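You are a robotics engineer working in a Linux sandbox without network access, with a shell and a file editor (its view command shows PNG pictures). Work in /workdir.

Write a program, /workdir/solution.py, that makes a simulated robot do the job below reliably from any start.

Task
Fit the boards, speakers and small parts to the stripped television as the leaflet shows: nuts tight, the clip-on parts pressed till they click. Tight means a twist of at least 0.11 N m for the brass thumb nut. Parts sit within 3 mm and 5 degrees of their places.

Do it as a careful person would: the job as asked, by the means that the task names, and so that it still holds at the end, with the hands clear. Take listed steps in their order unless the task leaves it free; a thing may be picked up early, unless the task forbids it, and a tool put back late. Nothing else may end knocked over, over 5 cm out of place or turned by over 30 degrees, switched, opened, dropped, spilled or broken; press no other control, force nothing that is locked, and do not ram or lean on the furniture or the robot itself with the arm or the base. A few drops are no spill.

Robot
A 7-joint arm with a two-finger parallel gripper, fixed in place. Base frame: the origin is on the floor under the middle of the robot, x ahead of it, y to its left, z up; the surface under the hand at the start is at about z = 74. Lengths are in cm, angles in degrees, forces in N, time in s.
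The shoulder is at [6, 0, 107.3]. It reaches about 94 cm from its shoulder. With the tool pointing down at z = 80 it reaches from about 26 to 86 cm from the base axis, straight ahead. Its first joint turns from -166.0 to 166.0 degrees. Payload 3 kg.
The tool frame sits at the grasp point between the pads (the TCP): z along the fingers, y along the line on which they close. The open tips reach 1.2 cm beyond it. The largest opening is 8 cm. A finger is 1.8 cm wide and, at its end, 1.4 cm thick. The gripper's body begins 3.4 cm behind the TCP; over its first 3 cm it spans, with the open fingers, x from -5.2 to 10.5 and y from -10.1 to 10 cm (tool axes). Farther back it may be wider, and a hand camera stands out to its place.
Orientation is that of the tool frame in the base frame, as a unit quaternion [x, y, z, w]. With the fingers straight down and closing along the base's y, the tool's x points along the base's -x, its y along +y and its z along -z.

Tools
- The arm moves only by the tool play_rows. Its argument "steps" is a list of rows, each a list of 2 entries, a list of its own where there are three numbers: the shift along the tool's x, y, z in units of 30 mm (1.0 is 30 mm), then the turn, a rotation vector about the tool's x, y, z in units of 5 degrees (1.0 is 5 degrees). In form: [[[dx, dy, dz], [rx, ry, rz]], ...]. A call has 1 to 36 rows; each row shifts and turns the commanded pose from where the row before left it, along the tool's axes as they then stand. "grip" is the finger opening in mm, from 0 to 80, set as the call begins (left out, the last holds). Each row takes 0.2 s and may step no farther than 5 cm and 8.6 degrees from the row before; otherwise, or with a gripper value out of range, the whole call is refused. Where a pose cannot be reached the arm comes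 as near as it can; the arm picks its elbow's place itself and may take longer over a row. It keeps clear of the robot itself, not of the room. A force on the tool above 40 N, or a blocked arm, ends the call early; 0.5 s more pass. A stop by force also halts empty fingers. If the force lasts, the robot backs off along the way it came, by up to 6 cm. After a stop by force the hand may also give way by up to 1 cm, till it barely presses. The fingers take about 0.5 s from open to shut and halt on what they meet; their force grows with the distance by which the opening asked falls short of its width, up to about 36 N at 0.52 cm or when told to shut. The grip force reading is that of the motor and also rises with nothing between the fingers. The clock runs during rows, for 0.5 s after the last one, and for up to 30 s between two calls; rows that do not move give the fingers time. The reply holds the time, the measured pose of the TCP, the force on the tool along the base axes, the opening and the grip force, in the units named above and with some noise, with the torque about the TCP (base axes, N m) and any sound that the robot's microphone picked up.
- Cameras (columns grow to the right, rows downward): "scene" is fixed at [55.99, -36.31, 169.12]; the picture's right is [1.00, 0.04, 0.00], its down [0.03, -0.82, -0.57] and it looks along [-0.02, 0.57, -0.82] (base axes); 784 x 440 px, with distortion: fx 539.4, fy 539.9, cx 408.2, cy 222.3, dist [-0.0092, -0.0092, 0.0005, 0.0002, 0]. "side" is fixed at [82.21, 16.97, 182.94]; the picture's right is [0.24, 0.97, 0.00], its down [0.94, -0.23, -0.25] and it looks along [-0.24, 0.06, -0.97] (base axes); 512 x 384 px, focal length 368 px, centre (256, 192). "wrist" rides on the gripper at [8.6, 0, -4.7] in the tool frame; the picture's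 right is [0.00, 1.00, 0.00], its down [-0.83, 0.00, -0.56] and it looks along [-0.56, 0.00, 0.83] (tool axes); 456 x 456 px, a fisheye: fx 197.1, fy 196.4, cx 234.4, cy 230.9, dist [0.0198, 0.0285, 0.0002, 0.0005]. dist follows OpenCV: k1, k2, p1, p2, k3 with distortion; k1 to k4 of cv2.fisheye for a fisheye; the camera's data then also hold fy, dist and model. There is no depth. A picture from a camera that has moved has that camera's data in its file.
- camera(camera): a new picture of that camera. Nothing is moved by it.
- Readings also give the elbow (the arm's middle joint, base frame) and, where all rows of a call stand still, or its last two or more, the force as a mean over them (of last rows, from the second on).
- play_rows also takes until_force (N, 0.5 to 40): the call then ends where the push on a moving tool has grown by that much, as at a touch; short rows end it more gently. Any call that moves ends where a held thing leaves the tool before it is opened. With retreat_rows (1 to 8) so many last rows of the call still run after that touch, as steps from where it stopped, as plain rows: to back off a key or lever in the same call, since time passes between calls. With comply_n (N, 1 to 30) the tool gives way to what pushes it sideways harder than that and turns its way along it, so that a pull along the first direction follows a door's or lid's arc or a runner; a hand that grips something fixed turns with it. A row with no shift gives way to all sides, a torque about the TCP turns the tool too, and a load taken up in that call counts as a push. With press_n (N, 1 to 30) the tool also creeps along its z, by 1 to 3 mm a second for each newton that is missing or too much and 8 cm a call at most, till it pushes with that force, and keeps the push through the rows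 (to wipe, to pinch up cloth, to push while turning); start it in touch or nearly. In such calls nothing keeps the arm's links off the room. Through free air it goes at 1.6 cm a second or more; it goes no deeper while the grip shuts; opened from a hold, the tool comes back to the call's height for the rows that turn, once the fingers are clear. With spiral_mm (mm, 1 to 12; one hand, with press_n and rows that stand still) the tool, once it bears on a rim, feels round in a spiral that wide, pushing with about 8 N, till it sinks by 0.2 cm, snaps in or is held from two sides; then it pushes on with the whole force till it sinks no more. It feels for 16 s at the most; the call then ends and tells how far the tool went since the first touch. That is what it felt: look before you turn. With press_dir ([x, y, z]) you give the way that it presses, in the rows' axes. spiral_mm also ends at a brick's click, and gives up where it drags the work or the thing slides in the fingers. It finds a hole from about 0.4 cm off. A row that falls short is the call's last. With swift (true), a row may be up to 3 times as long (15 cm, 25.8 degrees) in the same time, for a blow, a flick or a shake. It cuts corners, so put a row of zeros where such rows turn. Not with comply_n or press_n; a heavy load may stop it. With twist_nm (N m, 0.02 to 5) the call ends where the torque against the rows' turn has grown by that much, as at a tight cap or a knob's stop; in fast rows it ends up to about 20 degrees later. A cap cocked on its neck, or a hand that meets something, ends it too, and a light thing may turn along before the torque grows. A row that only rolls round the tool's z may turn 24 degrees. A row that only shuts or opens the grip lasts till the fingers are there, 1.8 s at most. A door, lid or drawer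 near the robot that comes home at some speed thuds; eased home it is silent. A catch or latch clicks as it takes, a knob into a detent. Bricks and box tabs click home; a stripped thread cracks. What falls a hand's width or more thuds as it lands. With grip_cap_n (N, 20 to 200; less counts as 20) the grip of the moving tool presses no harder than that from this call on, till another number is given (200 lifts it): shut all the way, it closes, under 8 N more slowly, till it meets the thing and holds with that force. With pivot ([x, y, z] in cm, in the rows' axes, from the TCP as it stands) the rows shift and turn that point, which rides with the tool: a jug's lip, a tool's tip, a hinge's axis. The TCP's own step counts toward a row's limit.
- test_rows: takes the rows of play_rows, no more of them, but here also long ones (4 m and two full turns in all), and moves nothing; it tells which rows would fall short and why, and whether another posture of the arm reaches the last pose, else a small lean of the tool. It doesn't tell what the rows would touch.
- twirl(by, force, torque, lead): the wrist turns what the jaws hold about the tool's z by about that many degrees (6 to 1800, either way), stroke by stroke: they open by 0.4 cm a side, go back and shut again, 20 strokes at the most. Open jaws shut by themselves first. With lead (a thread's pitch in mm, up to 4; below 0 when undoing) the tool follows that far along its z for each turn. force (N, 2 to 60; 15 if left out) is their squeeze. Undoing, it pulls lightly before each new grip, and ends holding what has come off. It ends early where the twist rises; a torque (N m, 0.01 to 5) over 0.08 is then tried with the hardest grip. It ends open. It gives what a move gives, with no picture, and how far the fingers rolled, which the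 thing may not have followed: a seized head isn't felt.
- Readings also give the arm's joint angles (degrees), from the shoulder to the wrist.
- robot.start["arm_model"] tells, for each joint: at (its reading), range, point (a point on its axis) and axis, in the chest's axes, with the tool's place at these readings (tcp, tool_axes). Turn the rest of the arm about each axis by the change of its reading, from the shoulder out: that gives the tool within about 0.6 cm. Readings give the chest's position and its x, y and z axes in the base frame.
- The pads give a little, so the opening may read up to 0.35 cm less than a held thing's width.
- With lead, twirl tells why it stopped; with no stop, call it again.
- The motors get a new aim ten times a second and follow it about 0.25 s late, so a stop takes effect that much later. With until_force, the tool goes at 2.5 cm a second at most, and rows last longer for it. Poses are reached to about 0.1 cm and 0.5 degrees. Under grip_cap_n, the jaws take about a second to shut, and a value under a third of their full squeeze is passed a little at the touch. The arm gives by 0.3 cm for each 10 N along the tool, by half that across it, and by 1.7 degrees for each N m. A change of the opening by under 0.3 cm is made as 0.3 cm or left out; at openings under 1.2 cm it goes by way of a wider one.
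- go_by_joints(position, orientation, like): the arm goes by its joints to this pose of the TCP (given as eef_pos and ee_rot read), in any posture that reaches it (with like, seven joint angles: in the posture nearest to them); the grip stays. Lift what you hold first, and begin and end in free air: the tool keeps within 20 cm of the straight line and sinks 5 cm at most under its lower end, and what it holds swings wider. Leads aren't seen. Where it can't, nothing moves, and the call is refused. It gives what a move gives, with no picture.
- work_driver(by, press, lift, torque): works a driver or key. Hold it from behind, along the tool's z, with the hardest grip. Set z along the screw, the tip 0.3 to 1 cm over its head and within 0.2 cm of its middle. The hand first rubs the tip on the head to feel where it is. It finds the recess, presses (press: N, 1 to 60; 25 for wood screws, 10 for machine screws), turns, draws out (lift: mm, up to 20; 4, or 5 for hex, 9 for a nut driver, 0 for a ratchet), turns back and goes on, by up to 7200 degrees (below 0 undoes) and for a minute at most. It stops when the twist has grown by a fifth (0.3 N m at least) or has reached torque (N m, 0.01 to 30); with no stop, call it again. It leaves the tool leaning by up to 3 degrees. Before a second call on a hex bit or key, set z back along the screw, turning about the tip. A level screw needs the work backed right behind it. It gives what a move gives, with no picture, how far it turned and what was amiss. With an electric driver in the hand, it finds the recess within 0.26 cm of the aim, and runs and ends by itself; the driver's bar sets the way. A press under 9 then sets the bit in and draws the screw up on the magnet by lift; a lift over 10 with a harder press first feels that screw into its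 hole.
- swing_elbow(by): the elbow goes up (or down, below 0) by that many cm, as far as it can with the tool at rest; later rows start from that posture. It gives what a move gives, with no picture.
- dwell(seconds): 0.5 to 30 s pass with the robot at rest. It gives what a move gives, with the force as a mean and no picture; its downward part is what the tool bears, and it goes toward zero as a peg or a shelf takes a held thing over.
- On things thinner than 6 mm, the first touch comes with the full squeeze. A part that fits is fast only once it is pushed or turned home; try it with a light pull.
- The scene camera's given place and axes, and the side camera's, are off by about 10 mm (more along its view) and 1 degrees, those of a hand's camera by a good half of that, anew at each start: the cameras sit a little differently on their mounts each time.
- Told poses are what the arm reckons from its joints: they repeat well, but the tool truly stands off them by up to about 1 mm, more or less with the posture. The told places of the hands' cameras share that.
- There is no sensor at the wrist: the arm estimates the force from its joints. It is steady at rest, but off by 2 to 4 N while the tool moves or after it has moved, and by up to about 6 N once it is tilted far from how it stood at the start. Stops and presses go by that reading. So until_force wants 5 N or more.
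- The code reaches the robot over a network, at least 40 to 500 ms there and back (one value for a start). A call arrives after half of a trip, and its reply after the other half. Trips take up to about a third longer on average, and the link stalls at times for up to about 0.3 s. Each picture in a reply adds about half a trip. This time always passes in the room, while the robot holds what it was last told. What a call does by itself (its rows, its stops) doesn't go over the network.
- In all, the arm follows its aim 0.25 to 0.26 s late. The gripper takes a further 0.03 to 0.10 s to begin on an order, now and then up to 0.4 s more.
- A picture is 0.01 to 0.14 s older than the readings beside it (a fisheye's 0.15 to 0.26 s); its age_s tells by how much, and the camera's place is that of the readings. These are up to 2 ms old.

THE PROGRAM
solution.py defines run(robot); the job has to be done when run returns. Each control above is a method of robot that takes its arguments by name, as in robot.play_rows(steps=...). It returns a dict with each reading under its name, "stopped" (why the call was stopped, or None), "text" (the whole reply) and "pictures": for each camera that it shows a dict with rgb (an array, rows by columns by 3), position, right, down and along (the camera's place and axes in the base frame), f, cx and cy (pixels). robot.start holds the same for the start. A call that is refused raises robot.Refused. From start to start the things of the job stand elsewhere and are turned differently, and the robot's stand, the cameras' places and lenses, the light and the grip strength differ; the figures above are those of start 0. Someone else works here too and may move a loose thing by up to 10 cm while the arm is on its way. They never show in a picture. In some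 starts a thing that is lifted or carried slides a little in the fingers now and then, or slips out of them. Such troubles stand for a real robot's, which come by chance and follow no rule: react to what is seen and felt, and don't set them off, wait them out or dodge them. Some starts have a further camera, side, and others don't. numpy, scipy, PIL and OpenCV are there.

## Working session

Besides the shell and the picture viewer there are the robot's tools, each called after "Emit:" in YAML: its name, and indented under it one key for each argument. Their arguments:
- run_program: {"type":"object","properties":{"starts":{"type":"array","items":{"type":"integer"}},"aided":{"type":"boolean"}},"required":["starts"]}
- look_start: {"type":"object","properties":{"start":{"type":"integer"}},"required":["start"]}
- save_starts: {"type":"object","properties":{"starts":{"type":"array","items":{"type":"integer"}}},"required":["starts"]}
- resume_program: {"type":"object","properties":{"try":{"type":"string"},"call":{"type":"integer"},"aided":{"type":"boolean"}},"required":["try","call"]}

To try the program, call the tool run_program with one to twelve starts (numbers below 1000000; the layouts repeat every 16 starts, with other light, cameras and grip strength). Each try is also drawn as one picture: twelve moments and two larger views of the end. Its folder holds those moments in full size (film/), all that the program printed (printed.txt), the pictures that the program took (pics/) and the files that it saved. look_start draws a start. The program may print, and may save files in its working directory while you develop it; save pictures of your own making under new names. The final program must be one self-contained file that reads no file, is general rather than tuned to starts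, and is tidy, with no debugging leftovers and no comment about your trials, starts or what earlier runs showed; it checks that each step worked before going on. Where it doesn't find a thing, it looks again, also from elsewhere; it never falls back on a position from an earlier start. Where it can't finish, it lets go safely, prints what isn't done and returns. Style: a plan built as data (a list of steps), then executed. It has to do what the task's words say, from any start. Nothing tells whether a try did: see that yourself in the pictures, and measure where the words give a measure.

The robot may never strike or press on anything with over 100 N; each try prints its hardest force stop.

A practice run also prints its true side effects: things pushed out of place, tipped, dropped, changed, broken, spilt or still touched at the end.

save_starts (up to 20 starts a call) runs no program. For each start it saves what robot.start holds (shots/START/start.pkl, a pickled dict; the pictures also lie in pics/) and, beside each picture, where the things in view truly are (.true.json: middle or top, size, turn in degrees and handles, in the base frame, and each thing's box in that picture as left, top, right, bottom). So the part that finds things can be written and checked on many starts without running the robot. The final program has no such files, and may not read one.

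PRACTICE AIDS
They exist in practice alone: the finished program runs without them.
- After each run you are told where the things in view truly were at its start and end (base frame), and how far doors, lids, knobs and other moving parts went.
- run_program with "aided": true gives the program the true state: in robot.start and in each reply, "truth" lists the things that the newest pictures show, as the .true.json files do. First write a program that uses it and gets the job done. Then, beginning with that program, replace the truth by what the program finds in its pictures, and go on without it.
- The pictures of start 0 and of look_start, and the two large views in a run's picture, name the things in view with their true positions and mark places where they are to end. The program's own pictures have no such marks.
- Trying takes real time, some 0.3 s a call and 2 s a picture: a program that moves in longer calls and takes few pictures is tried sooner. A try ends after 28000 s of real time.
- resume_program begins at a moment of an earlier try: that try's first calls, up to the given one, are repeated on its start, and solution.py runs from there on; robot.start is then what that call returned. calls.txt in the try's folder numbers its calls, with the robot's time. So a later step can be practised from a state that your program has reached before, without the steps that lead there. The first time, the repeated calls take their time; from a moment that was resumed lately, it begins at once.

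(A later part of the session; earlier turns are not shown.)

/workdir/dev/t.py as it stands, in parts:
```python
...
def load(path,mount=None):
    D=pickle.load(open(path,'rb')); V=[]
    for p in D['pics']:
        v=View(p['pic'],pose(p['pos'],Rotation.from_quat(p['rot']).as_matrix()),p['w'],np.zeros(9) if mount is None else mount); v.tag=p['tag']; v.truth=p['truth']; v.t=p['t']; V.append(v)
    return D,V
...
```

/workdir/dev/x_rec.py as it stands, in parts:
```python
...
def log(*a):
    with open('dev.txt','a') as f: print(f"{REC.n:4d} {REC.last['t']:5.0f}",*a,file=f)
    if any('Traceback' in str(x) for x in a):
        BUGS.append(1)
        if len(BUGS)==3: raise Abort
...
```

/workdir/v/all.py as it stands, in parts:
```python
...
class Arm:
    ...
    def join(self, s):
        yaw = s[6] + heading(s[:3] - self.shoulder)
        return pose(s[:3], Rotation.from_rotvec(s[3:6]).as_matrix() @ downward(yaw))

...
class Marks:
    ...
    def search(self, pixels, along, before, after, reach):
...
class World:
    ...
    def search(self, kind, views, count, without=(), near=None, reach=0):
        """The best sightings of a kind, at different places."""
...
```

Emit:
run_program:
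  starts: [0,2,4,5,6,8,10,14]
  aided: true

```text
start 0: the program ran to its end; ended at 2297 s after 754 calls; force stops 1, the hardest at 40 N; side effects: none; picture: runs/019_start0/film.png
truly, at the start (base frame, cm): nylon spacer middle [36.7, 24.8, 74.6], turned 81.0 degrees; nylon spacer middle [33.1, 31.8, 75.4], turned -127.0 degrees; nylon spacer middle [41.6, 22.8, 75.4], turned -68.0 degrees; nylon spacer middle [32.1, 34.9, 75.4], turned 172.0 degrees; green main board middle [85.7, 17.1, 76.8], turned -87.0 degrees; blue timing board middle [27.7, 60.2, 76.3], turned -45.0 degrees; brass thumb nut middle [37.1, 33.1, 75.5], turned -71.0 degrees; brass thumb nut middle [46.8, 22.2, 75.5], turned 22.0 degrees; brass thumb nut middle [51.2, 10.2, 74.7], turned 68.0 degrees; brass thumb nut middle [51.6, 18.5, 75.5], turned 4.0 degrees; black heat sink middle [84.3, -5.6, 75.3], turned 11.0 degrees; brown supply board middle [37.5, 67.2, 77.1], turned -32.0 degrees; tin shield middle [37.5, 51.0, 75.8], turned 32.0 degrees; small speaker middle [29.1, 48.1, 76.0], turned -45.0 degrees; small speaker middle [59.5, -0.8, 75.3], turned 144.0 degrees; white mains inlet middle [23.3, 57.8, 75.7], turned 179.0 degrees
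truly, at the end (base frame, cm): green main board middle [69.0, 19.1, 78.6], turned -52.0 degrees; blue timing board middle [27.8, 60.3, 76.3], turned -46.0 degrees; brass thumb nut middle [37.1, 33.1, 75.5], turned -71.0 degrees; brass thumb nut middle [68.4, 26.2, 78.4], turned 140.0 degrees; brass thumb nut middle [51.2, 10.2, 74.7], turned 68.0 degrees; brass thumb nut middle [50.9, 17.9, 75.5], turned 13.0 degrees; black heat sink middle [84.3, -5.6, 75.3], turned 11.0 degrees; brown supply board middle [37.5, 67.2, 77.1], turned -32.0 degrees; tin shield middle [37.5, 51.0, 75.8], turned 32.0 degrees; small speaker middle [29.1, 48.1, 76.0], turned -45.0 degrees; small speaker middle [59.5, -0.8, 75.3], turned 144.0 degrees; white mains inlet middle [23.3, 57.8, 75.7], turned 179.0 degrees; red key block middle [14.6, 53.8, 75.7], turned 83.0 degrees; yellow cable saddle middle [25.2, 44.4, 75.4], turned 28.0 degrees; yellow cable saddle middle [92.3, 2.5, 74.6], turned -63.0 degrees; black socket plate middle [79.0, -3.7, 76.5], turned -45.0 degrees
failed [5, 6, 7] 3316

start 2: the program crashed; ended at 1344 s after 439 calls; force stops 0; side effects: none; picture: runs/019_start2/film.png
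truly, at the start (base frame, cm): nylon spacer middle [29.2, 35.6, 75.4], turned 41.0 degrees; nylon spacer middle [22.8, 37.9, 74.6], turned -48.0 degrees; nylon spacer middle [36.1, 25.7, 74.6], turned 28.0 degrees; nylon spacer middle [32.5, 27.7, 74.6], turned 9.0 degrees; green main board middle [85.5, 16.3, 76.2], turned -129.0 degrees; blue timing board middle [20.6, 67.3, 76.3], turned -45.0 degrees; brass thumb nut middle [39.8, 30.3, 75.5], turned 71.0 degrees; brass thumb nut middle [47.9, 22.7, 75.5], turned 122.0 degrees; brass thumb nut middle [34.6, 30.5, 75.5], turned 180.0 degrees; brass thumb nut middle [38.2, 23.2, 74.7], turned 73.0 degrees; black heat sink middle [75.2, 28.1, 75.6], turned -35.0 degrees; brown supply board middle [33.3, 72.9, 77.1], turned -138.0 degrees; tin shield middle [27.7, 59.5, 75.8], turned -45.0 degrees; small speaker middle [22.0, 55.2, 76.0], turned -45.0 degrees; small speaker middle [55.3, 4.4, 75.3], turned 148.0 degrees; white mains inlet middle [18.5, 61.5, 75.7], turned 47.0 degrees
truly, at the end (base frame, cm): nylon spacer middle [60.3, 28.0, 77.0], turned 25.0 degrees; nylon spacer middle [51.9, 36.5, 77.0], turned 8.0 degrees; green main board middle [59.0, 35.0, 78.6], turned -46.0 degrees; blue timing board middle [20.6, 67.3, 76.3], turned -45.0 degrees; brass thumb nut middle [57.6, 42.1, 78.4], turned 31.0 degrees; brass thumb nut middle [47.9, 22.7, 75.5], turned 122.0 degrees; brass thumb nut middle [34.6, 30.5, 75.5], turned 180.0 degrees; brass thumb nut middle [38.2, 23.2, 74.7], turned 73.0 degrees; black heat sink middle [75.2, 28.1, 75.6], turned -35.0 degrees; brown supply board middle [33.3, 72.9, 77.1], turned -138.0 degrees; tin shield middle [27.7, 59.5, 75.8], turned -45.0 degrees; small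 speaker middle [22.0, 55.2, 76.0], turned -45.0 degrees; small speaker middle [55.3, 4.4, 75.3], turned 148.0 degrees; white mains inlet middle [18.5, 61.5, 75.7], turned 47.0 degrees; red key block middle [15.3, 54.7, 75.7], turned 56.0 degrees; yellow cable saddle middle [9.8, 62.9, 75.4], turned 153.0 degrees
Traceback (most recent call last):
  File "solution.py", line 1982, in run
    for u in (-12,0,12): S.look_over(S.world.frame,u,-10,17)
                         ~~~~~~~~~~~^^^^^^^^^^^^^^^^^^^^^^^^
  File "solution.py", line 1442, in look_over
    return [self.look_from(T)]
            ~~~~~~~~~~~~~~^^^
  File "solution.py", line 1411, in look_from
    self.travel(T, **({} if self.held else dict(grip=80)))
    ~~~~~~~~~~~^^^^^^^^^^^^^^^^^^^^^^^^^^^^^^^^^^^^^^^^^^^
  File "solution.py", line 1389, in travel
    raise Trouble(f"the arm did not get where it was sent ({arm.reply['stopped'] or 'out of reach'})")
<run_path>.Trouble: the arm did not get where it was sent (out of reach)

start 4: the program ran to its end; ended at 501 s after 227 calls; force stops 0; side effects: none; picture: runs/019_start4/film.png
truly, at the start (base frame, cm): nylon spacer middle [27.9, 45.0, 75.4], turned 20.0 degrees; nylon spacer middle [34.4, 33.6, 74.6], turned -39.0 degrees; nylon spacer middle [28.7, 40.5, 74.6], turned -46.0 degrees; nylon spacer middle [40.2, 36.2, 75.4], turned 92.0 degrees; green main board middle [88.4, 28.8, 76.3], turned 36.0 degrees; blue timing board middle [20.6, 74.4, 76.3], turned -45.0 degrees; brass thumb nut middle [41.8, 30.1, 75.5], turned -148.0 degrees; brass thumb nut middle [52.6, 23.2, 75.5], turned -43.0 degrees; brass thumb nut middle [46.9, 22.0, 74.7], turned -98.0 degrees; brass thumb nut middle [42.7, 24.9, 74.7], turned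 -61.0 degrees; black heat sink middle [68.2, 22.1, 75.6], turned 43.0 degrees; brown supply board middle [32.2, 77.4, 77.1], turned 56.0 degrees; tin shield middle [27.7, 66.6, 75.8], turned -45.0 degrees; small speaker middle [11.6, 69.7, 76.0], turned 127.0 degrees; small speaker middle [54.6, 13.8, 75.5], turned 133.0 degrees; white mains inlet middle [17.9, 69.6, 75.7], turned 134.0 degrees
truly, at the end (base frame, cm): nylon spacer middle [52.1, 43.7, 77.0], turned 20.0 degrees; nylon spacer middle [57.8, 49.3, 77.0], turned 71.0 degrees; nylon spacer middle [60.6, 35.2, 77.0], turned -20.0 degrees; nylon spacer middle [66.3, 40.9, 77.0], turned 92.0 degrees; green main board middle [88.4, 28.8, 76.3], turned 36.0 degrees; blue timing board middle [20.6, 74.4, 76.3], turned -45.0 degrees; brass thumb nut middle [41.8, 30.1, 75.5], turned -148.0 degrees; brass thumb nut middle [52.6, 23.2, 75.5], turned -43.0 degrees; brass thumb nut middle [46.9, 22.0, 74.7], turned -98.0 degrees; brass thumb nut middle [42.7, 24.9, 74.7], turned -61.0 degrees; black heat sink middle [68.2, 22.1, 75.6], turned 43.0 degrees; brown supply board middle [32.2, 77.4, 77.1], turned 56.0 degrees; tin shield middle [27.7, 66.6, 75.8], turned -45.0 degrees; small speaker middle [11.6, 69.7, 76.0], turned 127.0 degrees; small speaker middle [54.6, 13.8, 75.5], turned 133.0 degrees; white mains inlet middle [17.9, 69.6, 75.7], turned 134.0 degrees
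failed [4] 775

start 5: the program ran to its end; ended at 1788 s after 569 calls; force stops 0; side effects: none; picture: runs/019_start5/film.png
truly, at the start (base frame, cm): nylon spacer middle [26.9, 35.0, 74.6], turned -123.0 degrees; nylon spacer middle [23.2, 37.2, 74.6], turned 134.0 degrees; nylon spacer middle [40.0, 23.9, 75.4], turned -113.0 degrees; nylon spacer middle [25.7, 43.3, 75.4], turned 75.0 degrees; green main board middle [85.6, 14.1, 76.4], turned -67.0 degrees; blue timing board middle [20.6, 67.3, 76.3], turned -45.0 degrees; brass thumb nut middle [39.2, 30.2, 75.5], turned -177.0 degrees; brass thumb nut middle [31.7, 30.2, 74.7], turned -112.0 degrees; brass thumb nut middle [52.0, 14.4, 75.5], turned -2.0 degrees; brass thumb nut middle [36.7, 27.5, 75.5], turned -159.0 degrees; black heat sink middle [69.4, 22.8, 75.6], turned 50.0 degrees; brown supply board middle [27.2, 77.5, 76.4], turned -3.0 degrees; tin shield middle [32.7, 62.3, 75.8], turned -170.0 degrees; small speaker middle [22.0, 55.2, 76.0], turned -45.0 degrees; small speaker middle [60.5, 4.3, 76.0], turned -120.0 degrees; white mains inlet middle [19.2, 63.3, 75.7], turned 133.0 degrees
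truly, at the end (base frame, cm): green main board middle [58.0, 34.3, 78.6], turned -46.0 degrees; blue timing board middle [20.6, 67.3, 76.3], turned -45.0 degrees; brass thumb nut middle [39.2, 30.2, 75.5], turned -177.0 degrees; brass thumb nut middle [31.7, 30.2, 74.7], turned -112.0 degrees; brass thumb nut middle [56.8, 41.3, 78.4], turned -42.0 degrees; brass thumb nut middle [36.7, 27.5, 75.5], turned -159.0 degrees; black heat sink middle [69.4, 22.8, 75.6], turned 50.0 degrees; brown supply board middle [27.2, 77.5, 76.4], turned -3.0 degrees; tin shield middle [32.7, 62.3, 75.8], turned -170.0 degrees; small speaker middle [22.0, 55.2, 76.0], turned -45.0 degrees; small speaker middle [60.5, 4.3, 76.0], turned -120.0 degrees; white mains inlet middle [19.2, 63.3, 75.7], turned 133.0 degrees; red key block middle [14.8, 53.2, 75.7], turned 150.0 degrees; yellow cable saddle middle [16.9, 45.2, 75.0], turned -133.0 degrees; yellow cable saddle middle [75.1, 31.5, 75.4], turned -175.0 degrees; black socket plate middle [71.9, 3.3, 76.5], turned -45.0 degrees
failed [5, 6, 7] 2778

start 6: the program ran to its end; ended at 2983 s after 1070 calls; force stops 0; side effects: none; picture: runs/019_start6/film.png
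truly, at the start (base frame, cm): nylon spacer middle [45.6, 30.2, 75.4], turned 137.0 degrees; nylon spacer middle [31.3, 46.5, 75.4], turned 160.0 degrees; nylon spacer middle [42.2, 26.1, 74.6], turned -17.0 degrees; nylon spacer middle [32.9, 42.9, 75.4], turned -148.0 degrees; green main board middle [85.1, 34.9, 76.2], turned 19.0 degrees; blue timing board middle [20.6, 74.4, 76.3], turned -45.0 degrees; brass thumb nut middle [47.7, 26.1, 75.5], turned 126.0 degrees; brass thumb nut middle [37.1, 31.6, 74.7], turned 130.0 degrees; brass thumb nut middle [33.4, 35.6, 74.7], turned 15.0 degrees; brass thumb nut middle [51.0, 20.4, 75.5], turned 91.0 degrees; black heat sink middle [73.6, 18.2, 75.6], turned 1.0 degrees; brown supply board middle [31.3, 77.9, 77.1], turned -45.0 degrees; tin shield middle [27.0, 69.3, 75.8], turned 141.0 degrees; small speaker middle [22.0, 62.3, 76.0], turned -45.0 degrees; small speaker middle [63.2, 10.6, 76.0], turned -33.0 degrees; white mains inlet middle [15.7, 72.1, 75.7], turned -49.0 degrees
truly, at the end (base frame, cm): nylon spacer middle [59.2, 44.4, 77.0], turned 13.0 degrees; nylon spacer middle [60.8, 52.2, 77.0], turned -115.0 degrees; green main board middle [65.9, 47.1, 78.6], turned -12.0 degrees; blue timing board middle [20.6, 74.4, 76.3], turned -45.0 degrees; brass thumb nut middle [60.8, 52.2, 78.4], turned 131.0 degrees; brass thumb nut middle [37.1, 31.6, 74.7], turned 130.0 degrees; brass thumb nut middle [33.4, 35.6, 74.7], turned 15.0 degrees; brass thumb nut middle [50.8, 26.7, 75.5], turned 21.0 degrees; black heat sink middle [73.6, 18.2, 75.6], turned 1.0 degrees; brown supply board middle [45.9, 43.6, 78.5], turned 2.0 degrees; tin shield middle [27.0, 69.3, 75.8], turned 141.0 degrees; small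 speaker middle [22.0, 62.3, 76.0], turned -45.0 degrees; small speaker middle [63.2, 10.6, 76.0], turned -33.0 degrees; white mains inlet middle [15.7, 72.1, 75.7], turned -49.0 degrees; red key block middle [14.8, 54.8, 75.6], turned -121.0 degrees; yellow cable saddle middle [11.1, 58.4, 75.1], turned 30.0 degrees
failed [5, 6, 7] 4011

start 8: the program ran to its end; ended at 2896 s after 1112 calls; force stops 0; side effects: none; picture: runs/019_start8/film.png
truly, at the start (base frame, cm): nylon spacer middle [17.7, 30.3, 74.6], turned 44.0 degrees; nylon spacer middle [26.7, 25.4, 75.4], turned -12.0 degrees; nylon spacer middle [34.4, 13.6, 74.6], turned -43.0 degrees; nylon spacer middle [45.3, 1.4, 74.6], turned -83.0 degrees; green main board middle [78.8, 8.2, 76.7], turned -7.0 degrees; blue timing board middle [17.1, 56.7, 76.3], turned -45.0 degrees; brass thumb nut middle [26.7, 19.4, 74.7], turned -18.0 degrees; brass thumb nut middle [30.2, 14.9, 74.7], turned -2.0 degrees; brass thumb nut middle [38.7, 9.1, 74.7], turned 139.0 degrees; brass thumb nut middle [39.7, 14.9, 75.5], turned 103.0 degrees; black heat sink middle [62.7, -4.2, 75.6], turned 159.0 degrees; brown supply board middle [23.8, 67.7, 76.4], turned 68.0 degrees; tin shield middle [27.2, 50.6, 75.8], turned -29.0 degrees; small speaker middle [18.4, 44.6, 76.0], turned -45.0 degrees; small speaker middle [55.2, -10.0, 75.3], turned 148.0 degrees; white mains inlet middle [12.7, 54.1, 75.7], turned 73.0 degrees
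truly, at the end (base frame, cm): nylon spacer middle [47.9, 25.6, 77.0], turned 24.0 degrees; nylon spacer middle [62.0, 22.6, 77.0], turned -127.0 degrees; green main board middle [55.0, 24.2, 78.6], turned -46.0 degrees; blue timing board middle [17.1, 56.7, 76.3], turned -45.0 degrees; brass thumb nut middle [26.7, 19.4, 74.7], turned -18.0 degrees; brass thumb nut middle [30.2, 14.9, 74.7], turned -2.0 degrees; brass thumb nut middle [57.8, 0.7, 75.5], turned -112.0 degrees; brass thumb nut middle [53.7, 31.2, 78.4], turned -70.0 degrees; black heat sink middle [62.7, -4.2, 75.6], turned 159.0 degrees; brown supply board middle [23.8, 67.7, 76.4], turned 68.0 degrees; tin shield middle [27.2, 50.6, 75.8], turned -29.0 degrees; small speaker middle [18.5, 44.6, 76.0], turned -45.0 degrees; small speaker middle [55.2, -10.0, 75.3], turned 148.0 degrees; white mains inlet middle [12.7, 54.1, 75.7], turned 73.0 degrees; red key block middle [11.5, 44.6, 75.7], turned -100.0 degrees; yellow cable saddle middle [10.4, 37.2, 75.0], turned -120.0 degrees
failed [5, 6, 7] 3864

start 10: the program crashed; ended at 1027 s after 346 calls; force stops 0; side effects: none; picture: runs/019_start10/film.png
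truly, at the start (base frame, cm): nylon spacer middle [44.6, 12.8, 75.4], turned 39.0 degrees; nylon spacer middle [31.0, 23.1, 75.4], turned 147.0 degrees; nylon spacer middle [32.3, 17.2, 75.4], turned -62.0 degrees; nylon spacer middle [13.4, 32.7, 74.6], turned 36.0 degrees; green main board middle [76.0, 7.8, 76.3], turned -40.0 degrees; blue timing board middle [13.6, 60.2, 76.3], turned -45.0 degrees; brass thumb nut middle [24.8, 19.5, 74.7], turned -119.0 degrees; brass thumb nut middle [18.4, 27.8, 74.7], turned -154.0 degrees; brass thumb nut middle [39.0, 8.5, 74.7], turned -69.0 degrees; brass thumb nut middle [43.1, 7.2, 75.5], turned 99.0 degrees; black heat sink middle [47.7, 0.8, 75.5], turned 41.0 degrees; brown supply board middle [25.2, 66.4, 77.1], turned -112.0 degrees; tin shield middle [19.6, 53.0, 75.8], turned -126.0 degrees; small speaker middle [14.9, 48.1, 76.0], turned -45.0 degrees; small speaker middle [60.0, -1.4, 76.0], turned 75.0 degrees; white mains inlet middle [4.7, 56.3, 75.7], turned 44.0 degrees
truly, at the end (base frame, cm): nylon spacer middle [45.6, 30.2, 77.0], turned -46.0 degrees; green main board middle [52.6, 28.9, 78.6], turned -44.0 degrees; blue timing board middle [13.6, 60.2, 76.3], turned -45.0 degrees; brass thumb nut middle [24.8, 19.5, 74.7], turned -119.0 degrees; brass thumb nut middle [18.4, 27.8, 74.7], turned -154.0 degrees; brass thumb nut middle [39.0, 8.5, 74.7], turned -69.0 degrees; brass thumb nut middle [51.1, 35.9, 78.4], turned 121.0 degrees; black heat sink middle [47.7, 0.8, 75.5], turned 41.0 degrees; brown supply board middle [25.2, 66.4, 77.1], turned -112.0 degrees; tin shield middle [19.6, 53.0, 75.8], turned -126.0 degrees; small speaker middle [14.9, 48.1, 76.0], turned -45.0 degrees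; small speaker middle [60.0, -1.4, 76.0], turned 75.0 degrees; white mains inlet middle [4.7, 56.3, 75.7], turned 44.0 degrees; red key block middle [1.8, 49.3, 75.7], turned 118.0 degrees; yellow cable saddle middle [9.4, 36.9, 74.9], turned 159.0 degrees; yellow cable saddle middle [60.8, 15.7, 75.4], turned 21.0 degrees
Traceback (most recent call last):
  File "solution.py", line 1982, in run
    for u in (-12,0,12): S.look_over(S.world.frame,u,-10,17)
                         ~~~~~~~~~~~^^^^^^^^^^^^^^^^^^^^^^^^
  File "solution.py", line 1442, in look_over
    return [self.look_from(T)]
            ~~~~~~~~~~~~~~^^^
  File "solution.py", line 1411, in look_from
    self.travel(T, **({} if self.held else dict(grip=80)))
    ~~~~~~~~~~~^^^^^^^^^^^^^^^^^^^^^^^^^^^^^^^^^^^^^^^^^^^
  File "solution.py", line 1389, in travel
    raise Trouble(f"the arm did not get where it was sent ({arm.reply['stopped'] or 'out of reach'})")
<run_path>.Trouble: the arm did not get where it was sent (out of reach)

start 14: the program ran to its end; ended at 2851 s after 932 calls; force stops 2, the hardest at 40 N; side effects: refit nut1 on the floor; refit nut2 on the floor; picture: runs/019_start14/film.png
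truly, at the start (base frame, cm): nylon spacer middle [26.4, 41.9, 74.6], turned 50.0 degrees; nylon spacer middle [31.0, 44.1, 75.4], turned 0.0 degrees; nylon spacer middle [41.6, 28.9, 75.4], turned -99.0 degrees; nylon spacer middle [34.5, 33.6, 74.6], turned 129.0 degrees; green main board middle [88.2, 16.7, 76.0], turned -125.0 degrees; blue timing board middle [24.2, 70.9, 76.3], turned -45.0 degrees; brass thumb nut middle [26.7, 39.4, 74.7], turned 22.0 degrees; brass thumb nut middle [48.4, 22.5, 75.5], turned 147.0 degrees; brass thumb nut middle [43.6, 25.5, 74.7], turned 149.0 degrees; brass thumb nut middle [51.4, 24.4, 75.5], turned 36.0 degrees; black heat sink middle [62.7, 17.9, 75.6], turned 114.0 degrees; brown supply board middle [34.8, 74.4, 77.1], turned -45.0 degrees; tin shield middle [31.3, 63.1, 75.8], turned -45.0 degrees; small speaker middle [25.5, 58.8, 76.0], turned -45.0 degrees; small speaker middle [69.6, 13.6, 76.0], turned 64.0 degrees; white mains inlet middle [28.6, 80.1, 75.7], turned 55.0 degrees
truly, at the end (base frame, cm): green main board middle [53.4, 28.8, 78.6], turned -59.0 degrees; blue timing board middle [24.2, 70.8, 76.3], turned -45.0 degrees; brass thumb nut middle [26.7, 39.4, 74.7], turned 22.0 degrees; brass thumb nut middle [53.7, 36.1, 78.4], turned 157.0 degrees; black heat sink middle [63.8, 17.1, 75.6], turned 122.0 degrees; brown supply board middle [34.8, 74.4, 77.1], turned -45.0 degrees; tin shield middle [31.3, 63.1, 75.8], turned -45.0 degrees; small speaker middle [24.6, 60.1, 76.0], turned -47.0 degrees; small speaker middle [69.6, 13.6, 76.0], turned 64.0 degrees; white mains inlet middle [28.6, 80.1, 75.7], turned 55.0 degrees; red key block middle [7.3, 64.0, 74.8], turned 31.0 degrees;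 yellow cable saddle middle [20.0, 54.5, 75.4], turned 61.0 degrees; yellow cable saddle middle [80.7, 7.7, 75.4], turned 33.0 degrees; black socket plate middle [75.4, 6.9, 76.5], turned -45.0 degrees; parts board middle [52.1, 42.2, 74.9], turned -45.0 degrees; stripped television middle [47.0, 36.7, 76.6], turned -59.0 degrees
failed [5, 6, 7] 4237
```

```bash
cd /workdir/dev; python lg.py 019_start5 0 5 | cut -c1-260 | head -120
```

```text
# 019_start5
35 62 == 0 nylon spacer 193
41 104 identify nylon spacer 1.36/0.67/0.59 t0/0 e[0 0 .]
43 108 pick axY o2.4 G[-.4 0 1.4] sl0 tilt0 c0.06 share .51 moved [-.01 -.02 .]
47 115 shut 1.05 for 1.2 [0 .09 .03 .4 .1 -.1] 38.7
50 120 held .13>0.41 [0 0 -.15 0 .4 .] t0/0 e[0 0 .]
50 120 tv .38 [-.06 -.08 -.06] [.01 -.1 .]
53 124 over [-.02 0 2.23] 1.9
54 129 down [.01 .04 .02] F[0 0 1.] w1.05 stop 22
55 132 press 12 [58.15 42.28 77.67] F[-1. -2. 12.] w1.05
57 135 open [.8 1. .2] []
62 143 tv .40 [.03 .07 .01] [-.01 -.04 .]
62 143 check .34 [-.02 0 .03 -.2 .4 -.] t0/0 e[-.1 .1 .] []
62 143 == 1 nylon spacer 289
68 160 identify nylon spacer 1.10/0.59/0.43 t0/0 e[0 0 .1]
70 165 pick axY o2.4 G[-.3 0 1.4] sl0 tilt0 c0.14 share .70 moved [.01 -.01 .]
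74 171 shut 1.07 for 1.2 [-.05 -.06 .01 0 .5 -.] 39.2
77 178 held .36>0.36 [-.01 .02 0 0 .1 -.] t0/1 e[0 .1 .1]
77 178 tv .56 [.03 -.01 -.] [0 .02 -.1]
80 182 over [.01 -.01 2.24] 1.9
81 187 down [0 .03 .03] F[1. 1. 2.] w1.07 stop 22
82 189 press 12 [66.13 33.63 77.85] F[-4. -2. 12.] w1.07
84 192 open [.9 1. 1.4] []
89 201 tv .48 [-.02 .03 .01] [-.01 -.02 .1]
89 201 check .40 [-.01 .05 .02 .1 .3 .1] t0/0 e[0 .1 .] []
89 201 == 2 nylon spacer 366
95 214 identify nylon spacer 1.23/0.64/0.48 t90/90 e[0 0 .]
97 220 pick axY o1.7 G[1. 0 1.1] sl57 tilt33 c2.00 share .52 moved [0 .04 -.]
101 226 shut 1.01 for 1.2 [.01 0 -.01 0 .1 .] 39.1
105 240 set down .01 [1.7 1. 3.2]
106 241 open [2.1 .9 2.4] []
113 254 identify nylon spacer 1.36/0.62/0.51 t0/180 e[0 0 .]
115 261 pick axY o2.4 G[0 0 1.4] sl0 tilt0 c-.02 share .62 moved [-.02 -.03 -.01]
119 267 shut 1.05 for 1.2 [.06 -.06 -.08 .1 .2 -.1] 38.9
122 272 held .13>0.38 [-.01 .01 -.2 0 .2 -.] t0/180 e[-.1 0 .]
122 272 tv .55 [.03 -.01 .] [.02 0 .1]
125 276 over [-.03 -.02 2.15] 1.9
126 280 down [-.02 .01 .02] F[1. 0 1.] w1.05 stop 20
127 283 press 12 [52.19 36.6 77.73] F[-3. -2. 12.] w1.05
129 286 open [-.3 -.1 2.2] []
134 294 tv .42 [.02 .02 .01] [.02 .02 .1]
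134 294 check .32 [0 0 .05 0 -.1 -.1] t0/180 e[0 0 .1] []
134 294 == 3 nylon spacer 500
140 307 identify nylon spacer 1.30/0.63/0.59 t1/0 e[0 .1 .1]
142 312 pick axY o2.4 G[0 0 1.4] sl0 tilt1 c-.02 share .54 moved [-.02 .01 .]
146 318 shut 1.07 for 1.2 [.01 .03 -.05 .2 .4 .] 38.7
149 325 held .38>0.38 [0 0 .05 -.1 .2 .] t0/1 e[0 0 .1]
149 325 tv .58 [-.07 .04 -.01] [-.05 .01 .]
152 328 over [-.07 .04 2.2] 1.9
153 330 down [-.04 .05 1.94] F[2. -1. 1.] w1.09 stop 4
154 334 spiral [-.01 -.11 .06] F[1. 0 2.] w1.09 stop 10 SANK {went [.0, -.18, -1.94], }
155 337 press 12 [60.66 28.13 77.96] F[-2. -1. 12.] w1.09
157 341 open [1.1 1.4 1.4] []
162 350 tv .52 [.03 -.06 .01] [.02 .01 -.]
162 350 check .32 [.01 .03 .06 .6 1. .2] t1/0 e[0 0 .1] []
162 350 == 4 main board 580
168 362 identify main board 1.13/0.41/0.45 t5/5 e[0 0 -.1]
170 367 pick axY o2.5 G[-.1 -3. 1.7] sl0 tilt5 c0.13 share .39 moved [-.05 .03 .01]
174 373 shut 1.23 for 1.26 [.01 .03 .02 .3 -.3 -.1] 38.9
177 379 held .46>0.46 [.05 .01 -.03 -.1 .5 .] t1/1 e[-.1 .1 -.]
177 379 tv .65 [0 .02 -.01] [0 .02 .]
180 385 over [-.01 -.01 .97] .7
181 388 down [-.01 -.03 .03] F[1. 1. 2.] w1.23 stop 12
182 391 press 12 [57.02 33.19 79.27] F[-3. -2. 12.] w1.23
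184 394 open [2.2 .3 1.3] []
189 402 tv .55 [.02 -.02 -.04] [.03 .03 -.]
189 402 check .55 [.01 .02 -.04 .1 0 .] t0/0 e[0 0 -.1] []
189 402 == 5 thumb nut 665
195 414 identify thumb nut .99/0.50/0.24 t1/0 e[0 0 .]
197 417 pick axY o2.8 G[0 0 2.] sl0 tilt1 c0.01 share .45 moved [0 -.04 .]
201 423 shut 1.48 for 1.62 [-.04 0 .02 -.4 -.2 .] 39.0
204 430 held .39>0.39 [-.01 0 0 -.2 -.4 -.] t0/2 e[-.1 0 .]
204 430 tv .38 [-.12 -.04 -.05] [-.01 -.1 .1]
207 434 over [.02 -.04 .85] .54
208 436 down [.05 -.01 .47] F[2. 0 2.] w1.48 stop 6
209 443 spiral [.02 -.08 .46] F[0 0 1.] w1.47 stop 10 SANK {went [-.02, -.07, .01], }
210 447 turned [.09 -.11 .42] F[-1. -3. 5.] w1.47
212 450 pulled .0 F[1. -1. .] w1.47 stop 6
214 452 open [1.3 .6 -.1] []
219 524 twirl [.1 -.11 -.23] .35 F[0 -1. 1.] w2.51 {'fingers rolled': 1080.0, 'strokes': 7}
220 524 tv .43 [.1 -.08 -.09] [.1 -.08 -.]
224 593 twirl [-.01 -.05 -.18] .14 F[1. 0 -1.] w2.48 TORQUE {'fingers rolled': 888.0, 'strokes': 7}
225 593 tv .46 [.01 .02 -.06] [.07 -.05 -.1]
229 616 twirl [-.1 -.01 .07] 0 F[1. -1. -.] w2.42 {'fingers rolled': 60.0, 'strokes': 3}
230 616 tv .44 [-.03 0 -.08] [.05 -.07 -.1]
234 667 twirl [-.02 -.03 -.01] 0 F[1. -1. -.] w2.38 TORQUE {'fingers rolled': 498.0, 'strokes': 5}
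235 667 tv .48 [-.05 .04 .01] [-.01 -.08 -.1]
239 684 twirl [.02 -.21 -.02] 0 F[1. 1. .] w2.39 {'fingers rolled': 60.0, 'strokes': 3}
240 684 tv .38 [-.01 -.07 -.05] [.04 -.14 -.1]
244 730 twirl [-.08 -.02 .05] 0 F[2. 0 .] w2.48 TORQUE {'fingers rolled': 284.0, 'strokes': 6}
245 730 tv .46 [-.06 .07 .] [-.05 -.14 -.]
249 740 twirl [.09 -.04 -.04] 0 F[1. 1. .] w2.5 {'fingers rolled': 60.0, 'strokes': 1}
250 740 tv .41 [.05 -.01 .04] [-.01 -.11 -.2]
255 749 tv .42 [-.01 -.01 -.03] [-.02 -.12 -.2]
255 749 check .40 [0 -.03 .01 0 -.2 .] t0/0 e[0 .1 .1] []
259 821 twirl [-.06 -.1 -.03] .01 F[2. 1. -.] w2.48 TORQUE {'fingers rolled': 510.0, 'strokes': 9}
260 821 tv .41 [-.11 -.27 -.15] [.09 -.39 -.2]
264 833 twirl [.03 .09 -.06] 0 F[1. -1. -1.] w2.38 {'fingers rolled': 60.0, 'strokes': 1}
265 833 tv .61 [.05 .1 -.02] [.05 -.27 -.2]
269 865 twirl [0 -.1 .01] 0 F[2. 0 .] w2.42 TORQUE {'fingers rolled': 321.0, 'strokes': 4}
270 865 tv .43 [.06 -.02 .03] [.09 -.24 -.4]
274 875 twirl [.05 -.1 -.03] 0 F[0 -1. .] w2.41 {'fingers rolled': 60.0, 'strokes': 1}
275 875 tv .47 [.05 0 -.04] [.11 -.2 -.5]
279 900 twirl [-.11 -.03 -.03] 0 F[2. 0 -.] w2.54 TORQUE {'fingers rolled': 89.0, 'strokes': 3}
280 900 tv .60 [-.12 0 -.02] [.05 -.3 -.3]
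284 910 twirl [-.01 -.09 -.05] 0 F[0 0 -1.] w2.41 {'fingers rolled': 60.0, 'strokes': 1}
285 910 tv .46 [.03 0 .02] [.07 -.27 -.3]
289 948 twirl [0 -.09 .05] 0 F[1. 0 .] w2.54 TORQUE {'fingers rolled': 222.0, 'strokes': 5}
290 948 tv .50 [.03 0 .01] [.08 -.25 -.3]
295 956 tv .45 [.02 -.01 .01] [.1 -.24 -.4]
295 956 check .41 [.01 -.03 0 -.2 -.7 .] t1/0 e[0 .1 .1] []
299 992 twirl [-.06 -.08 .03] .0 F[1. 1. -.] w2.43 TORQUE {'fingers rolled': 103.0, 'strokes': 4}
300 992 tv .49 [-.04 .03 .01] [.05 -.25 -.3]
304 1002 twirl [-.03 -.01 -.03] 0 F[1. 0 -.] w2.41 {'fingers rolled': 60.0, 'strokes': 1}
305 1002 tv .44 [-.02 -.03 .01] [.05 -.28 -.4]
309 1030 twirl [-.06 -.13 -.06] 0 F[1. 1. -.] w2.44 TORQUE {'fingers rolled': 143.0, 'strokes': 4}
310 1030 tv .46 [-.02 .02 -.] [.03 -.28 -.3]
314 1040 twirl [.03 -.04 .01] 0 F[1. 0 -1.] w2.41 {'fingers rolled': 60.0, 'strokes': 1}
315 1040 tv .45 [.02 0 .02] [.04 -.27 -.4]
319 1078 twirl [-.07 -.06 -.04] 0 F[1. 0 -.] w2.54 TORQUE {'fingers rolled': 309.0, 'strokes': 5}
```

```bash
cd /workdir/dev; python - <<'E'
import pickle,re
D=pickle.load(open('/workdir/runs/019_start5/log.pkl','rb'))
for n,name,kw,k,t in D['replies']:
    if name=='twirl' and n in (224,229): print(n,kw); print(t); print()
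import glob
for d in sorted(glob.glob('/workdir/runs/019_*')):
    D=pickle.load(open(d+'/log.pkl','rb')); out=[]
    for n,name,kw,k,t in D['replies']:
        if name=='twirl':
            g=lambda key:(re.search('^'+key+r'[^:]*: (.*)',t,re.M) or [0,''])[1]
            out.append(f"{'T' if 'torque' in g('stopped') else ('?' if g('stopped') not in ('','None') else '-')}{float(g('fingers rolled') or 0):.0f}/{g('strokes')}")
    print(d[-8:],' '.join(out[:26]))
E
grep -n "twirl" /workdir/runs/01[5-8]*/dev.txt | cut -c1-250 | sed 's/.workdir.runs.//' | head -20
```

```text
224 {'by': 1080, 'lead': 0.7000000000000001, 'torque': 0.18}
t: 592.6
eef_pos: [57.79, 42.11, 79.78]
ee_rot: [0.313, 0.95, 0.005, -0.005]
contact_force: [1.1, 0.5, -1.0]
mean force: [1.33, 0.28, -0.92]
moment: [0.09, 0.15, 0.13]
gripper_width: 2.48
finger_force: 0.1
joint angles: [42.9, 42.3, -4.2, 98.9, 5.8, 38.8, 71.8]
elbow: [26.51, 18.2, 125.11]
chest position: [-0.01, 0.01, 107.28]
chest axes: [[1.0, 0.0, 0.0], [0.0, 1.0, 0.0], [0.0, 0.0, 1.0]]
fingers rolled: 888.0
strokes: 7
stopped: the twist at the wrist rose to the torque asked for

229 {'by': 60, 'lead': 0.7000000000000001, 'torque': 0.18}
t: 615.6
eef_pos: [57.7, 42.18, 79.89]
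ee_rot: [0.341, 0.94, 0.0, 0.001]
contact_force: [1.1, -0.8, -0.4]
mean force: [0.96, -0.75, -0.49]
moment: [0.01, 0.05, -0.02]
gripper_width: 2.42
finger_force: 0.0
joint angles: [44.1, 42.2, -5.4, 98.9, 5.6, 39.1, 75.7]
elbow: [26.1, 18.48, 125.2]
chest position: [-0.01, 0.01, 107.28]
chest axes: [[1.0, 0.0, 0.0], [0.0, 1.0, 0.0], [0.0, 0.0, 1.0]]
fingers rolled: 60.0
strokes: 3

9_start0 -1080/7 T865/7 -60/1 T138/3 -60/1 T275/7 -60/1 T215/7 -60/1 T406/7 -60/3 T250/6 -60/1 T46/2 -961/7 T548/8 -60/2 T489/7 -60/1 T34/3 -60/1 -951/7 T376/8 -60/1 T45/2 -60/1
_start10 -1080/7 T895/7 -60/1 T99/3 -60/1 T549/7 -60/2 T338/5 -60/1 T295/5 -60/3 T38/2 -60/1 ?222/9
_start14 -1080/7 T1018/8 -60/1 T950/10 -60/1 T95/3 -60/1 T384/5 -60/1 T364/5 -60/1 T178/4 -60/1 T545/6 T298/7 -60/1 T94/3 -60/1 T38/2 -60/1 T539/5 T294/5 -60/2 T857/7 -60/1 T359/4
9_start2 -1080/7 T875/7 -60/1 T89/3 -60/1 T230/5 -60/1 T279/4 -60/1 T118/3 -60/1 T287/5 -60/1 T226/7 T573/6 -60/1 T326/6 -60/1 T359/4 -60/1 T135/3 T140/3 -60/1 T87/3 -60/1 T137/3
9_start4 
9_start5 -1080/7 T888/7 -60/3 T498/5 -60/3 T284/6 -60/1 T510/9 -60/1 T321/4 -60/1 T89/3 -60/1 T222/5 T103/4 -60/1 T143/4 -60/1 T309/5 -60/1 T45/2 T150/4 -60/1 T46/2 -60/1 T678/6
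9_start6 -1080/7 T863/7 -60/1 T140/3 -60/1 T137/3 -60/1 T95/3 -60/1 T227/5 -60/1 T184/4 -60/1 T178/4 T295/5 -60/1 T189/4 -60/1 T127/3 -60/1 T45/2 T271/4 -60/1 T289/7 -60/1 T87/3
9_start8 -1080/7 T843/7 -60/1 T478/7 -60/1 T525/7 -60/1 T229/4 -60/1 T226/5 -60/1 T136/4 -60/1 T221/4 T154/4 -60/1 T274/4 -60/1 T178/4 -60/1 T178/4 T209/4 -60/1 T152/3 -60/1 T138/3
017_start1/dev.txt:96: 281   543 twirl [-0.   -0.06  1.97] q7 -97.8 hd -63 Mz 0.03 F[-1. -3. -0.] w0.0 the jaws are shut, and hold nothing {'mean force': [-1.37, -2.76, -0.54], 'fingers rolled': 0.0, 'strokes': 0} (78.8, 110.0)
017_start3/dev.txt:94: 252   479 twirl [-0.03  0.1   1.95] q7 -63.8 hd -61 Mz -0.07 F[-0.  0.  1.] w2.52  {'mean force': [-0.1, 0.12, 1.19], 'fingers rolled': 30.0, 'strokes': 1} (78.5, -9.0)
```

```bash
cd /workdir/dev; python - <<'E'
import pickle,re,glob,numpy as np
for d in sorted(glob.glob('/workdir/runs/019_*')):
    D=pickle.load(open(d+'/log.pkl','rb')); out=[]
    pics={p['n']:p for p in D['pics']}
    for n,name,kw,k,t in D['replies']:
        if name=='twirl':
            g=lambda key:(re.search('^'+key+r'[^:]*: (.*)',t,re.M) or [0,''])[1]
            p=pics.get(n+1); y=''
            if p:
                nuts=[q for q in p['truth'] if 'nut' in q['name']]; 
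                if nuts:
                    q=min(nuts,key=lambda q:np.linalg.norm(np.array(q['centre'])-p['pos'])); b=[q for q in p['truth'] if 'main board' in q['name']]
                    y=f"{q['yaw']-(b[0]['yaw'] if b else 0):.0f}"
            out.append(f"{'T' if 'torque' in g('stopped') else ('?' if g('stopped') not in ('','None') else '-')}{float(g('fingers rolled') or 0):.0f}:{y}{'!'+g('heard') if g('heard') else ''}")
    print(d[-8:],' '.join(out[:18]))
print(nuts[0])
E
grep -n "def tighten" -A22 /tmp/dev_bak_2100/m*.py | cut -c1-200 | sed 's/.tmp.dev_bak_2100.//' | head -40; grep -h "twirl" /workdir/runs/01[0-8]*/dev.txt | cut -c1-200 | head -30
```

```text
9_start0 -1080:22 T865:-134 -60:225 T138:223 -60:223 T275:216 -60:215 T215:209 -60:209 T406:207 -60:206 T250:205 -60:204 T46:204 -961:202 T548:200 -60:199 T489:198
_start10 -1080:3 T895:183 -60:182 T99:180 -60:179 T549:173 -60:172 T338:170 -60:169 T295:167 -60:166 T38:166 -60:166 ?222:
_start14 -1080:-11 T1018:204 -60:203 T950:196 -60:195 T95:195 -60:194 T384:193 -60:193 T364:191 -60:191 T178:190 -60:190 T545:188 T298:186 -60:186 T94:185 -60:185
9_start2 -1080:-96 T875:103 -60:102 T89:101 -60:100 T230:97 -60:96 T279:95 -60:94 T118:93 -60:92 T287:90 -60:91 T226:89 T573:86 -60:86 T326:84 -60:84
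9_start4 
9_start5 -1080:176 T888:31 -60:29 T498:24 -60:23 T284:21 -60:21 T510:17 -60:17 T321:15 -60:15 T89:14 -60:14 T222:13 T103:13 -60:12 T143:12 -60:11
9_start6 -1080:-52 T863:159 -60:158 T140:157 -60:156 T137:156 -60:155 T95:154 -60:153 T227:152 -60:151 T184:150 -60:150 T178:150 T295:149 -60:148 T189:147 -60:147
9_start8 -1080:131 T843:3 -60:2 T478:-2 -60:-3 T525:-9 -60:-9 T229:-10 -60:-11 T226:-12 -60:-13 T136:-13 -60:-13 T221:-14 T154:-15 -60:-15 T274:-16 -60:-17
{'name': 'brass thumb nut', 'centre': [26.7, 19.4, 74.7], 'size': [1.6, 1.6, 1.4], 'yaw': -18.0, 'tilt': 90, 'foot_top_z': [73.7, 75.8]}
 174   426 twirl [-0.02  0.09  0.62] t: 426.0
 175   493 twirl [-0.01  0.16  0.75] t: 493.0
 176   512 twirl [0.02 0.18 0.76] t: 512.3
 199   612 twirl [-0.04 -0.03  0.35] t: 611.6
 200   678 twirl [-0.02 -0.03  0.32] t: 678.5
 201   725 twirl [-0.1  -0.07  0.35] t: 725.0
 224   826 twirl [ 0.43 -0.01  0.31] t: 826.5
 225   894 twirl [0.44 0.02 0.23] t: 894.5
 226   926 twirl [ 0.44 -0.02  0.23] t: 925.5
 249  1035 twirl [0.14 0.02 0.42] t: 1034.7
 250  1116 twirl [ 0.04 -0.04  0.31] t: 1115.9
 175   419 twirl [ 0.01 -0.03  0.31] t: 419.1
 176   482 twirl [-0.    0.01  0.28] t: 482.3
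 177   523 twirl [-0.01 -0.03  0.3 ] t: 523.0
 200   622 twirl [ 0.06 -0.02  0.1 ] t: 622.0
 201   681 twirl [ 0.04 -0.12  0.01] t: 680.9
 202   710 twirl [ 0.04 -0.17 -0.02] t: 710.1
 225   781 twirl [-0.37 -0.65  0.38] t: 781.4
 248   862 twirl [-2.52  0.5   0.95] t: 862.4
 180   456 twirl [-0.05 -0.08 -0.23] t: 455.8
 203   553 twirl [-0.08 -0.79  1.11] t: 553.2
 226   663 twirl [ 0.46  0.05 -0.37] t: 662.8
 227   710 twirl [ 0.46 -0.02 -0.08] t: 710.2
 250   851 twirl [-1.66  0.56 -1.57] t: 851.1
 281   543 twirl [-0.   -0.06  1.97] q7 -97.8 hd -63 Mz 0.03 F[-1. -3. -0.] w0.0 the jaws are shut, and hold nothing {'mean force': [-1.37, -2.76, -0.54], 'fingers rolled': 0.0, 'strokes': 0} (78.8, 1
 252   479 twirl [-0.03  0.1   1.95] q7 -63.8 hd -61 Mz -0.07 F[-0.  0.  1.] w2.52  {'mean force': [-0.1, 0.12, 1.19], 'fingers rolled': 30.0, 'strokes': 1} (78.5, -9.0)
```

```bash
cd /workdir/dev; python lg.py 019_start4 4 4 | cut -c1-220 | head -40; for s in 0 2 6 8 10 14; do python lg.py 019_start$s 0 4 'trouble|FAIL|blocked|stuck|set down|spiral' | cut -c1-200 | grep -v "== "; done
```

```text
# 019_start4
177 406 == 4 main board 668
183 419 identify main board 1.14/0.42/0.41 t9/9 e[.1 -.1 -.1]
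183 419 trouble there is no way to take the main board 7.98
190 433 identify main board 1.13/0.38/0.42 t9/9 e[.1 -.1 -.1]
190 433 trouble there is no way to take the main board 7.98
197 446 identify main board 1.15/0.41/0.45 t9/9 e[.1 -.1 -.1]
197 446 trouble there is no way to take the main board 7.98
204 460 identify main board 1.18/0.41/0.44 t9/9 e[.1 -.1 -.1]
204 460 trouble there is no way to take the main board 7.98
211 472 identify main board 1.13/0.40/0.43 t9/9 e[0 -.1 -.1]
211 472 trouble there is no way to take the main board 7.98
218 486 identify main board 1.18/0.42/0.44 t9/9 e[.1 -.1 -.1]
218 486 trouble there is no way to take the main board 7.98
219 489 FAIL there is no way to take the main board
# 019_start0
109 249 spiral [-.02 -.09 -.] F[0 2. 3.] w1.06 stop 10 SANK {went [-.01, -.11, .01], }
147 336 trouble the fingers did not shut on the nylon spacer as meant 1.68
# 019_start2
# 019_start6
214 491 set down .09 [-1.7 -1.8 .6]
# 019_start8
50 131 set down -.14 [-.5 .9 1.5]
114 262 trouble the nylon spacer is no longer where it was 1.99
204 448 spiral [-.1 .01 .37] F[0 2. 1.] w1.21 stop 10 SANK {went [-.14, .01, -.01], }
205 453 spiral [.02 .01 .32] F[-1. 1. -.] w1.21 stop 10 SANK {went [.12, .01, .0], }
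# 019_start10
# 019_start14
50 124 set down .04 [.6 1. 1.9]
164 351 spiral [-.03 -.15 .02] F[-2. -1. 4.] w1.1 stop 10 SANK {went [-.08, -.16, .0], }
```

```bash
cd /workdir/dev; for s in 0 2 10; do python lg.py 019_start$s 5 7 'trouble|FAIL|blocked|stuck|set down|spiral|pick|shut|pulled|down|turned' | cut -c1-170 | head -32; done; grep -h "shut" /workdir/runs/019_*/dev.txt | awk '{print $NF}' | sort -n | sed -n '1p;$p'
```

```text
# 019_start0
242 532 == 5 thumb nut 805
250 550 pick axY o2.8 G[0 0 2.] sl0 tilt1 c0.03 share .44 moved [-.03 -.01 -.02]
254 556 shut 1.39 for 1.62 [-.04 .01 0 .2 .4 -.4] 35.8
262 574 down [.04 -.01 .46] F[1. 0 1.] w1.39 stop 5
263 578 turned [.05 .01 .42] F[3. 0 6.] w1.39
265 581 pulled .0 F[2. 0 2.] w1.39 stop 6
389 1314 trouble the thumb nut does not sit fast in its place 8.0
398 1330 pick axY o2.8 G[0 0 1.9] sl0 tilt1 c-.04 share .41 moved [.01 .03 -.01]
402 1337 shut 1.43 for 1.62 [0 -.02 .03 .1 .1 .3] 35.7
403 1338 stuck .14071247279470822 F[0 -2. 2.] w1.43 stop 3
493 1772 trouble the thumb nut does not sit fast in its place 8.0
512 1823 pick axY o2.8 G[0 0 1.5] sl0 tilt0 c-.03 share .40 moved [-.01 .01 -.]
516 1829 shut 1.48 for 1.62 [-.08 .01 -.04 -.2 .3 .1] 35.2
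517 1830 stuck .12649110640674147 F[-2. -2. 3.] w1.48 stop 3
525 1842 twirl [-.02 -.06 .01] .35 F[1. 2. 1.] w0.0 the jaws are shut, and hold nothing {'fingers rolled': .0, 'strokes': 0}
536 1865 trouble the thumb nut does not sit fast in its place 7.96
557 1921 pick axY o2.8 G[0 0 1.9] sl0 tilt1 c-.04 share .40 moved [0 .01 -.01]
561 1927 shut 1.43 for 1.62 [0 -.03 -.07 -.2 -.2 -.6] 36.3
562 1928 stuck .11045361017187122 F[-3. -3. 2.] w1.4 stop 3
565 1933 trouble the thumb nut does not come up 2.8
581 1970 trouble the arm did not get where it was sent (stop 18: the force on the tool passed its limit at 40 N (the readings are from after the stop); the commanded pose
590 1995 pick axY o2.8 G[0 0 1.9] sl0 tilt0 c-.01 share .46 moved [-.02 -.01 -.01]
592 1998 blocked 1.7342495563763716 [.2 -.6 4.9]
593 1999 trouble the fingers met something on their way to the thumb nut 2.86
594 2000 FAIL the fingers met something on their way to the thumb nut
594 2000 == 6 thumb nut 3012
602 2017 pick axY o2.8 G[0 0 1.9] sl0 tilt1 c-.03 share .43 moved [-.04 0 -.02]
605 2022 blocked .34751063657022463 [.6 .1 2.3]
606 2023 trouble the fingers met something on their way to the thumb nut 2.86
617 2048 pick axY o2.8 G[0 0 1.9] sl0 tilt1 c-.00 share .43 moved [-.01 0 -.01]
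619 2051 blocked 1.7553211937780444 [-1. -1.8 .8]
# 019_start2
170 388 == 5 thumb nut 621
178 406 pick axY o2.8 G[0 0 2.] sl0 tilt1 c0.00 share .43 moved [.02 -.01 .]
182 413 shut 1.44 for 1.62 [-.04 -.04 .02 -.3 -.2 -.2] 33.9
189 425 down [.03 -.04 .42] F[0 -2. -.] w1.44 stop 5
190 430 turned [.06 -.02 .37] F[-3. -2. 4.] w1.44
192 433 pulled .0 F[-2. -1. .] w1.44 stop 7
316 1087 trouble the thumb nut does not sit fast in its place 7.98
325 1107 pick axY o2.8 G[0 0 2.] sl0 tilt1 c-.04 share .44 moved [-.02 -.01 .]
329 1114 shut 1.47 for 1.62 [0 .02 0 .1 -.1 -.2] 34.4
330 1116 stuck .14071247279470367 F[-3. -5. -1.] w1.47 stop 3
367 1270 twirl [.01 .08 .29] .24 F[-2. -2. -1.] w0.0 the grip shut on nothing {'fingers rolled': 357.0, 'strokes': 5}
371 1275 trouble the arm did not get where it was sent (out of reach) 7.98
375 1279 trouble the arm did not get where it was sent (out of reach) 7.98
379 1283 trouble the arm did not get where it was sent (out of reach) 7.98
383 1287 trouble the arm did not get where it was sent (out of reach) 7.98
387 1291 trouble the arm did not get where it was sent (out of reach) 7.98
388 1292 FAIL the arm did not get where it was sent (out of reach)
388 1292 == 6 thumb nut 2059
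391 1296 trouble the arm did not get where it was sent (out of reach) 7.98
395 1300 trouble the arm did not get where it was sent (out of reach) 7.98
399 1304 trouble the arm did not get where it was sent (out of reach) 7.98
403 1308 trouble the arm did not get where it was sent (out of reach) 7.98
407 1312 trouble the arm did not get where it was sent (out of reach) 7.98
411 1316 trouble the arm did not get where it was sent (out of reach) 7.98
412 1317 FAIL the arm did not get where it was sent (out of reach)
412 1317 == 7 thumb nut 2078
415 1320 trouble the arm did not get where it was sent (out of reach) 7.98
419 1324 trouble the arm did not get where it was sent (out of reach) 7.98
423 1328 trouble the arm did not get where it was sent (out of reach) 7.98
427 1332 trouble the arm did not get where it was sent (out of reach) 7.98
431 1336 trouble the arm did not get where it was sent (out of reach) 7.98
# 019_start10
170 391 == 5 thumb nut 613
178 410 pick axY o2.8 G[0 0 1.9] sl0 tilt0 c-.01 share .46 moved [.01 0 -.]
182 417 shut 1.48 for 1.62 [-.04 -.02 -.06 .1 -.2 -.1] 35.1
189 430 down [-.07 -.01 .42] F[0 1. 1.] w1.4 stop 6
190 435 turned [.07 .02 .36] F[0 1. 6.] w1.4
192 438 pulled .0 F[3. 2. .] w1.4 stop 6
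274 947 trouble the arm did not get where it was sent (out of reach) 7.99
278 952 trouble the arm did not get where it was sent (out of reach) 7.99
282 956 trouble the arm did not get where it was sent (out of reach) 7.99
286 960 trouble the arm did not get where it was sent (out of reach) 7.99
290 964 trouble the arm did not get where it was sent (out of reach) 7.99
294 970 trouble the arm did not get where it was sent (out of reach) 7.99
295 970 FAIL the arm did not get where it was sent (out of reach)
295 970 == 6 thumb nut 1560
298 974 trouble the arm did not get where it was sent (out of reach) 7.99
302 978 trouble the arm did not get where it was sent (out of reach) 7.99
306 982 trouble the arm did not get where it was sent (out of reach) 7.99
310 987 trouble the arm did not get where it was sent (out of reach) 7.99
314 992 trouble the arm did not get where it was sent (out of reach) 7.99
318 996 trouble the arm did not get where it was sent (out of reach) 7.99
319 997 FAIL the arm did not get where it was sent (out of reach)
319 997 == 7 thumb nut 1583
322 1000 trouble the arm did not get where it was sent (out of reach) 7.99
326 1005 trouble the arm did not get where it was sent (out of reach) 7.99
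330 1009 trouble the arm did not get where it was sent (out of reach) 7.99
334 1013 trouble the arm did not get where it was sent (out of reach) 7.99
338 1018 trouble the arm did not get where it was sent (out of reach) 7.99
342 1023 trouble the arm did not get where it was sent (out of reach) 7.99
343 1024 FAIL the arm did not get where it was sent (out of reach)
0}
40.6
```

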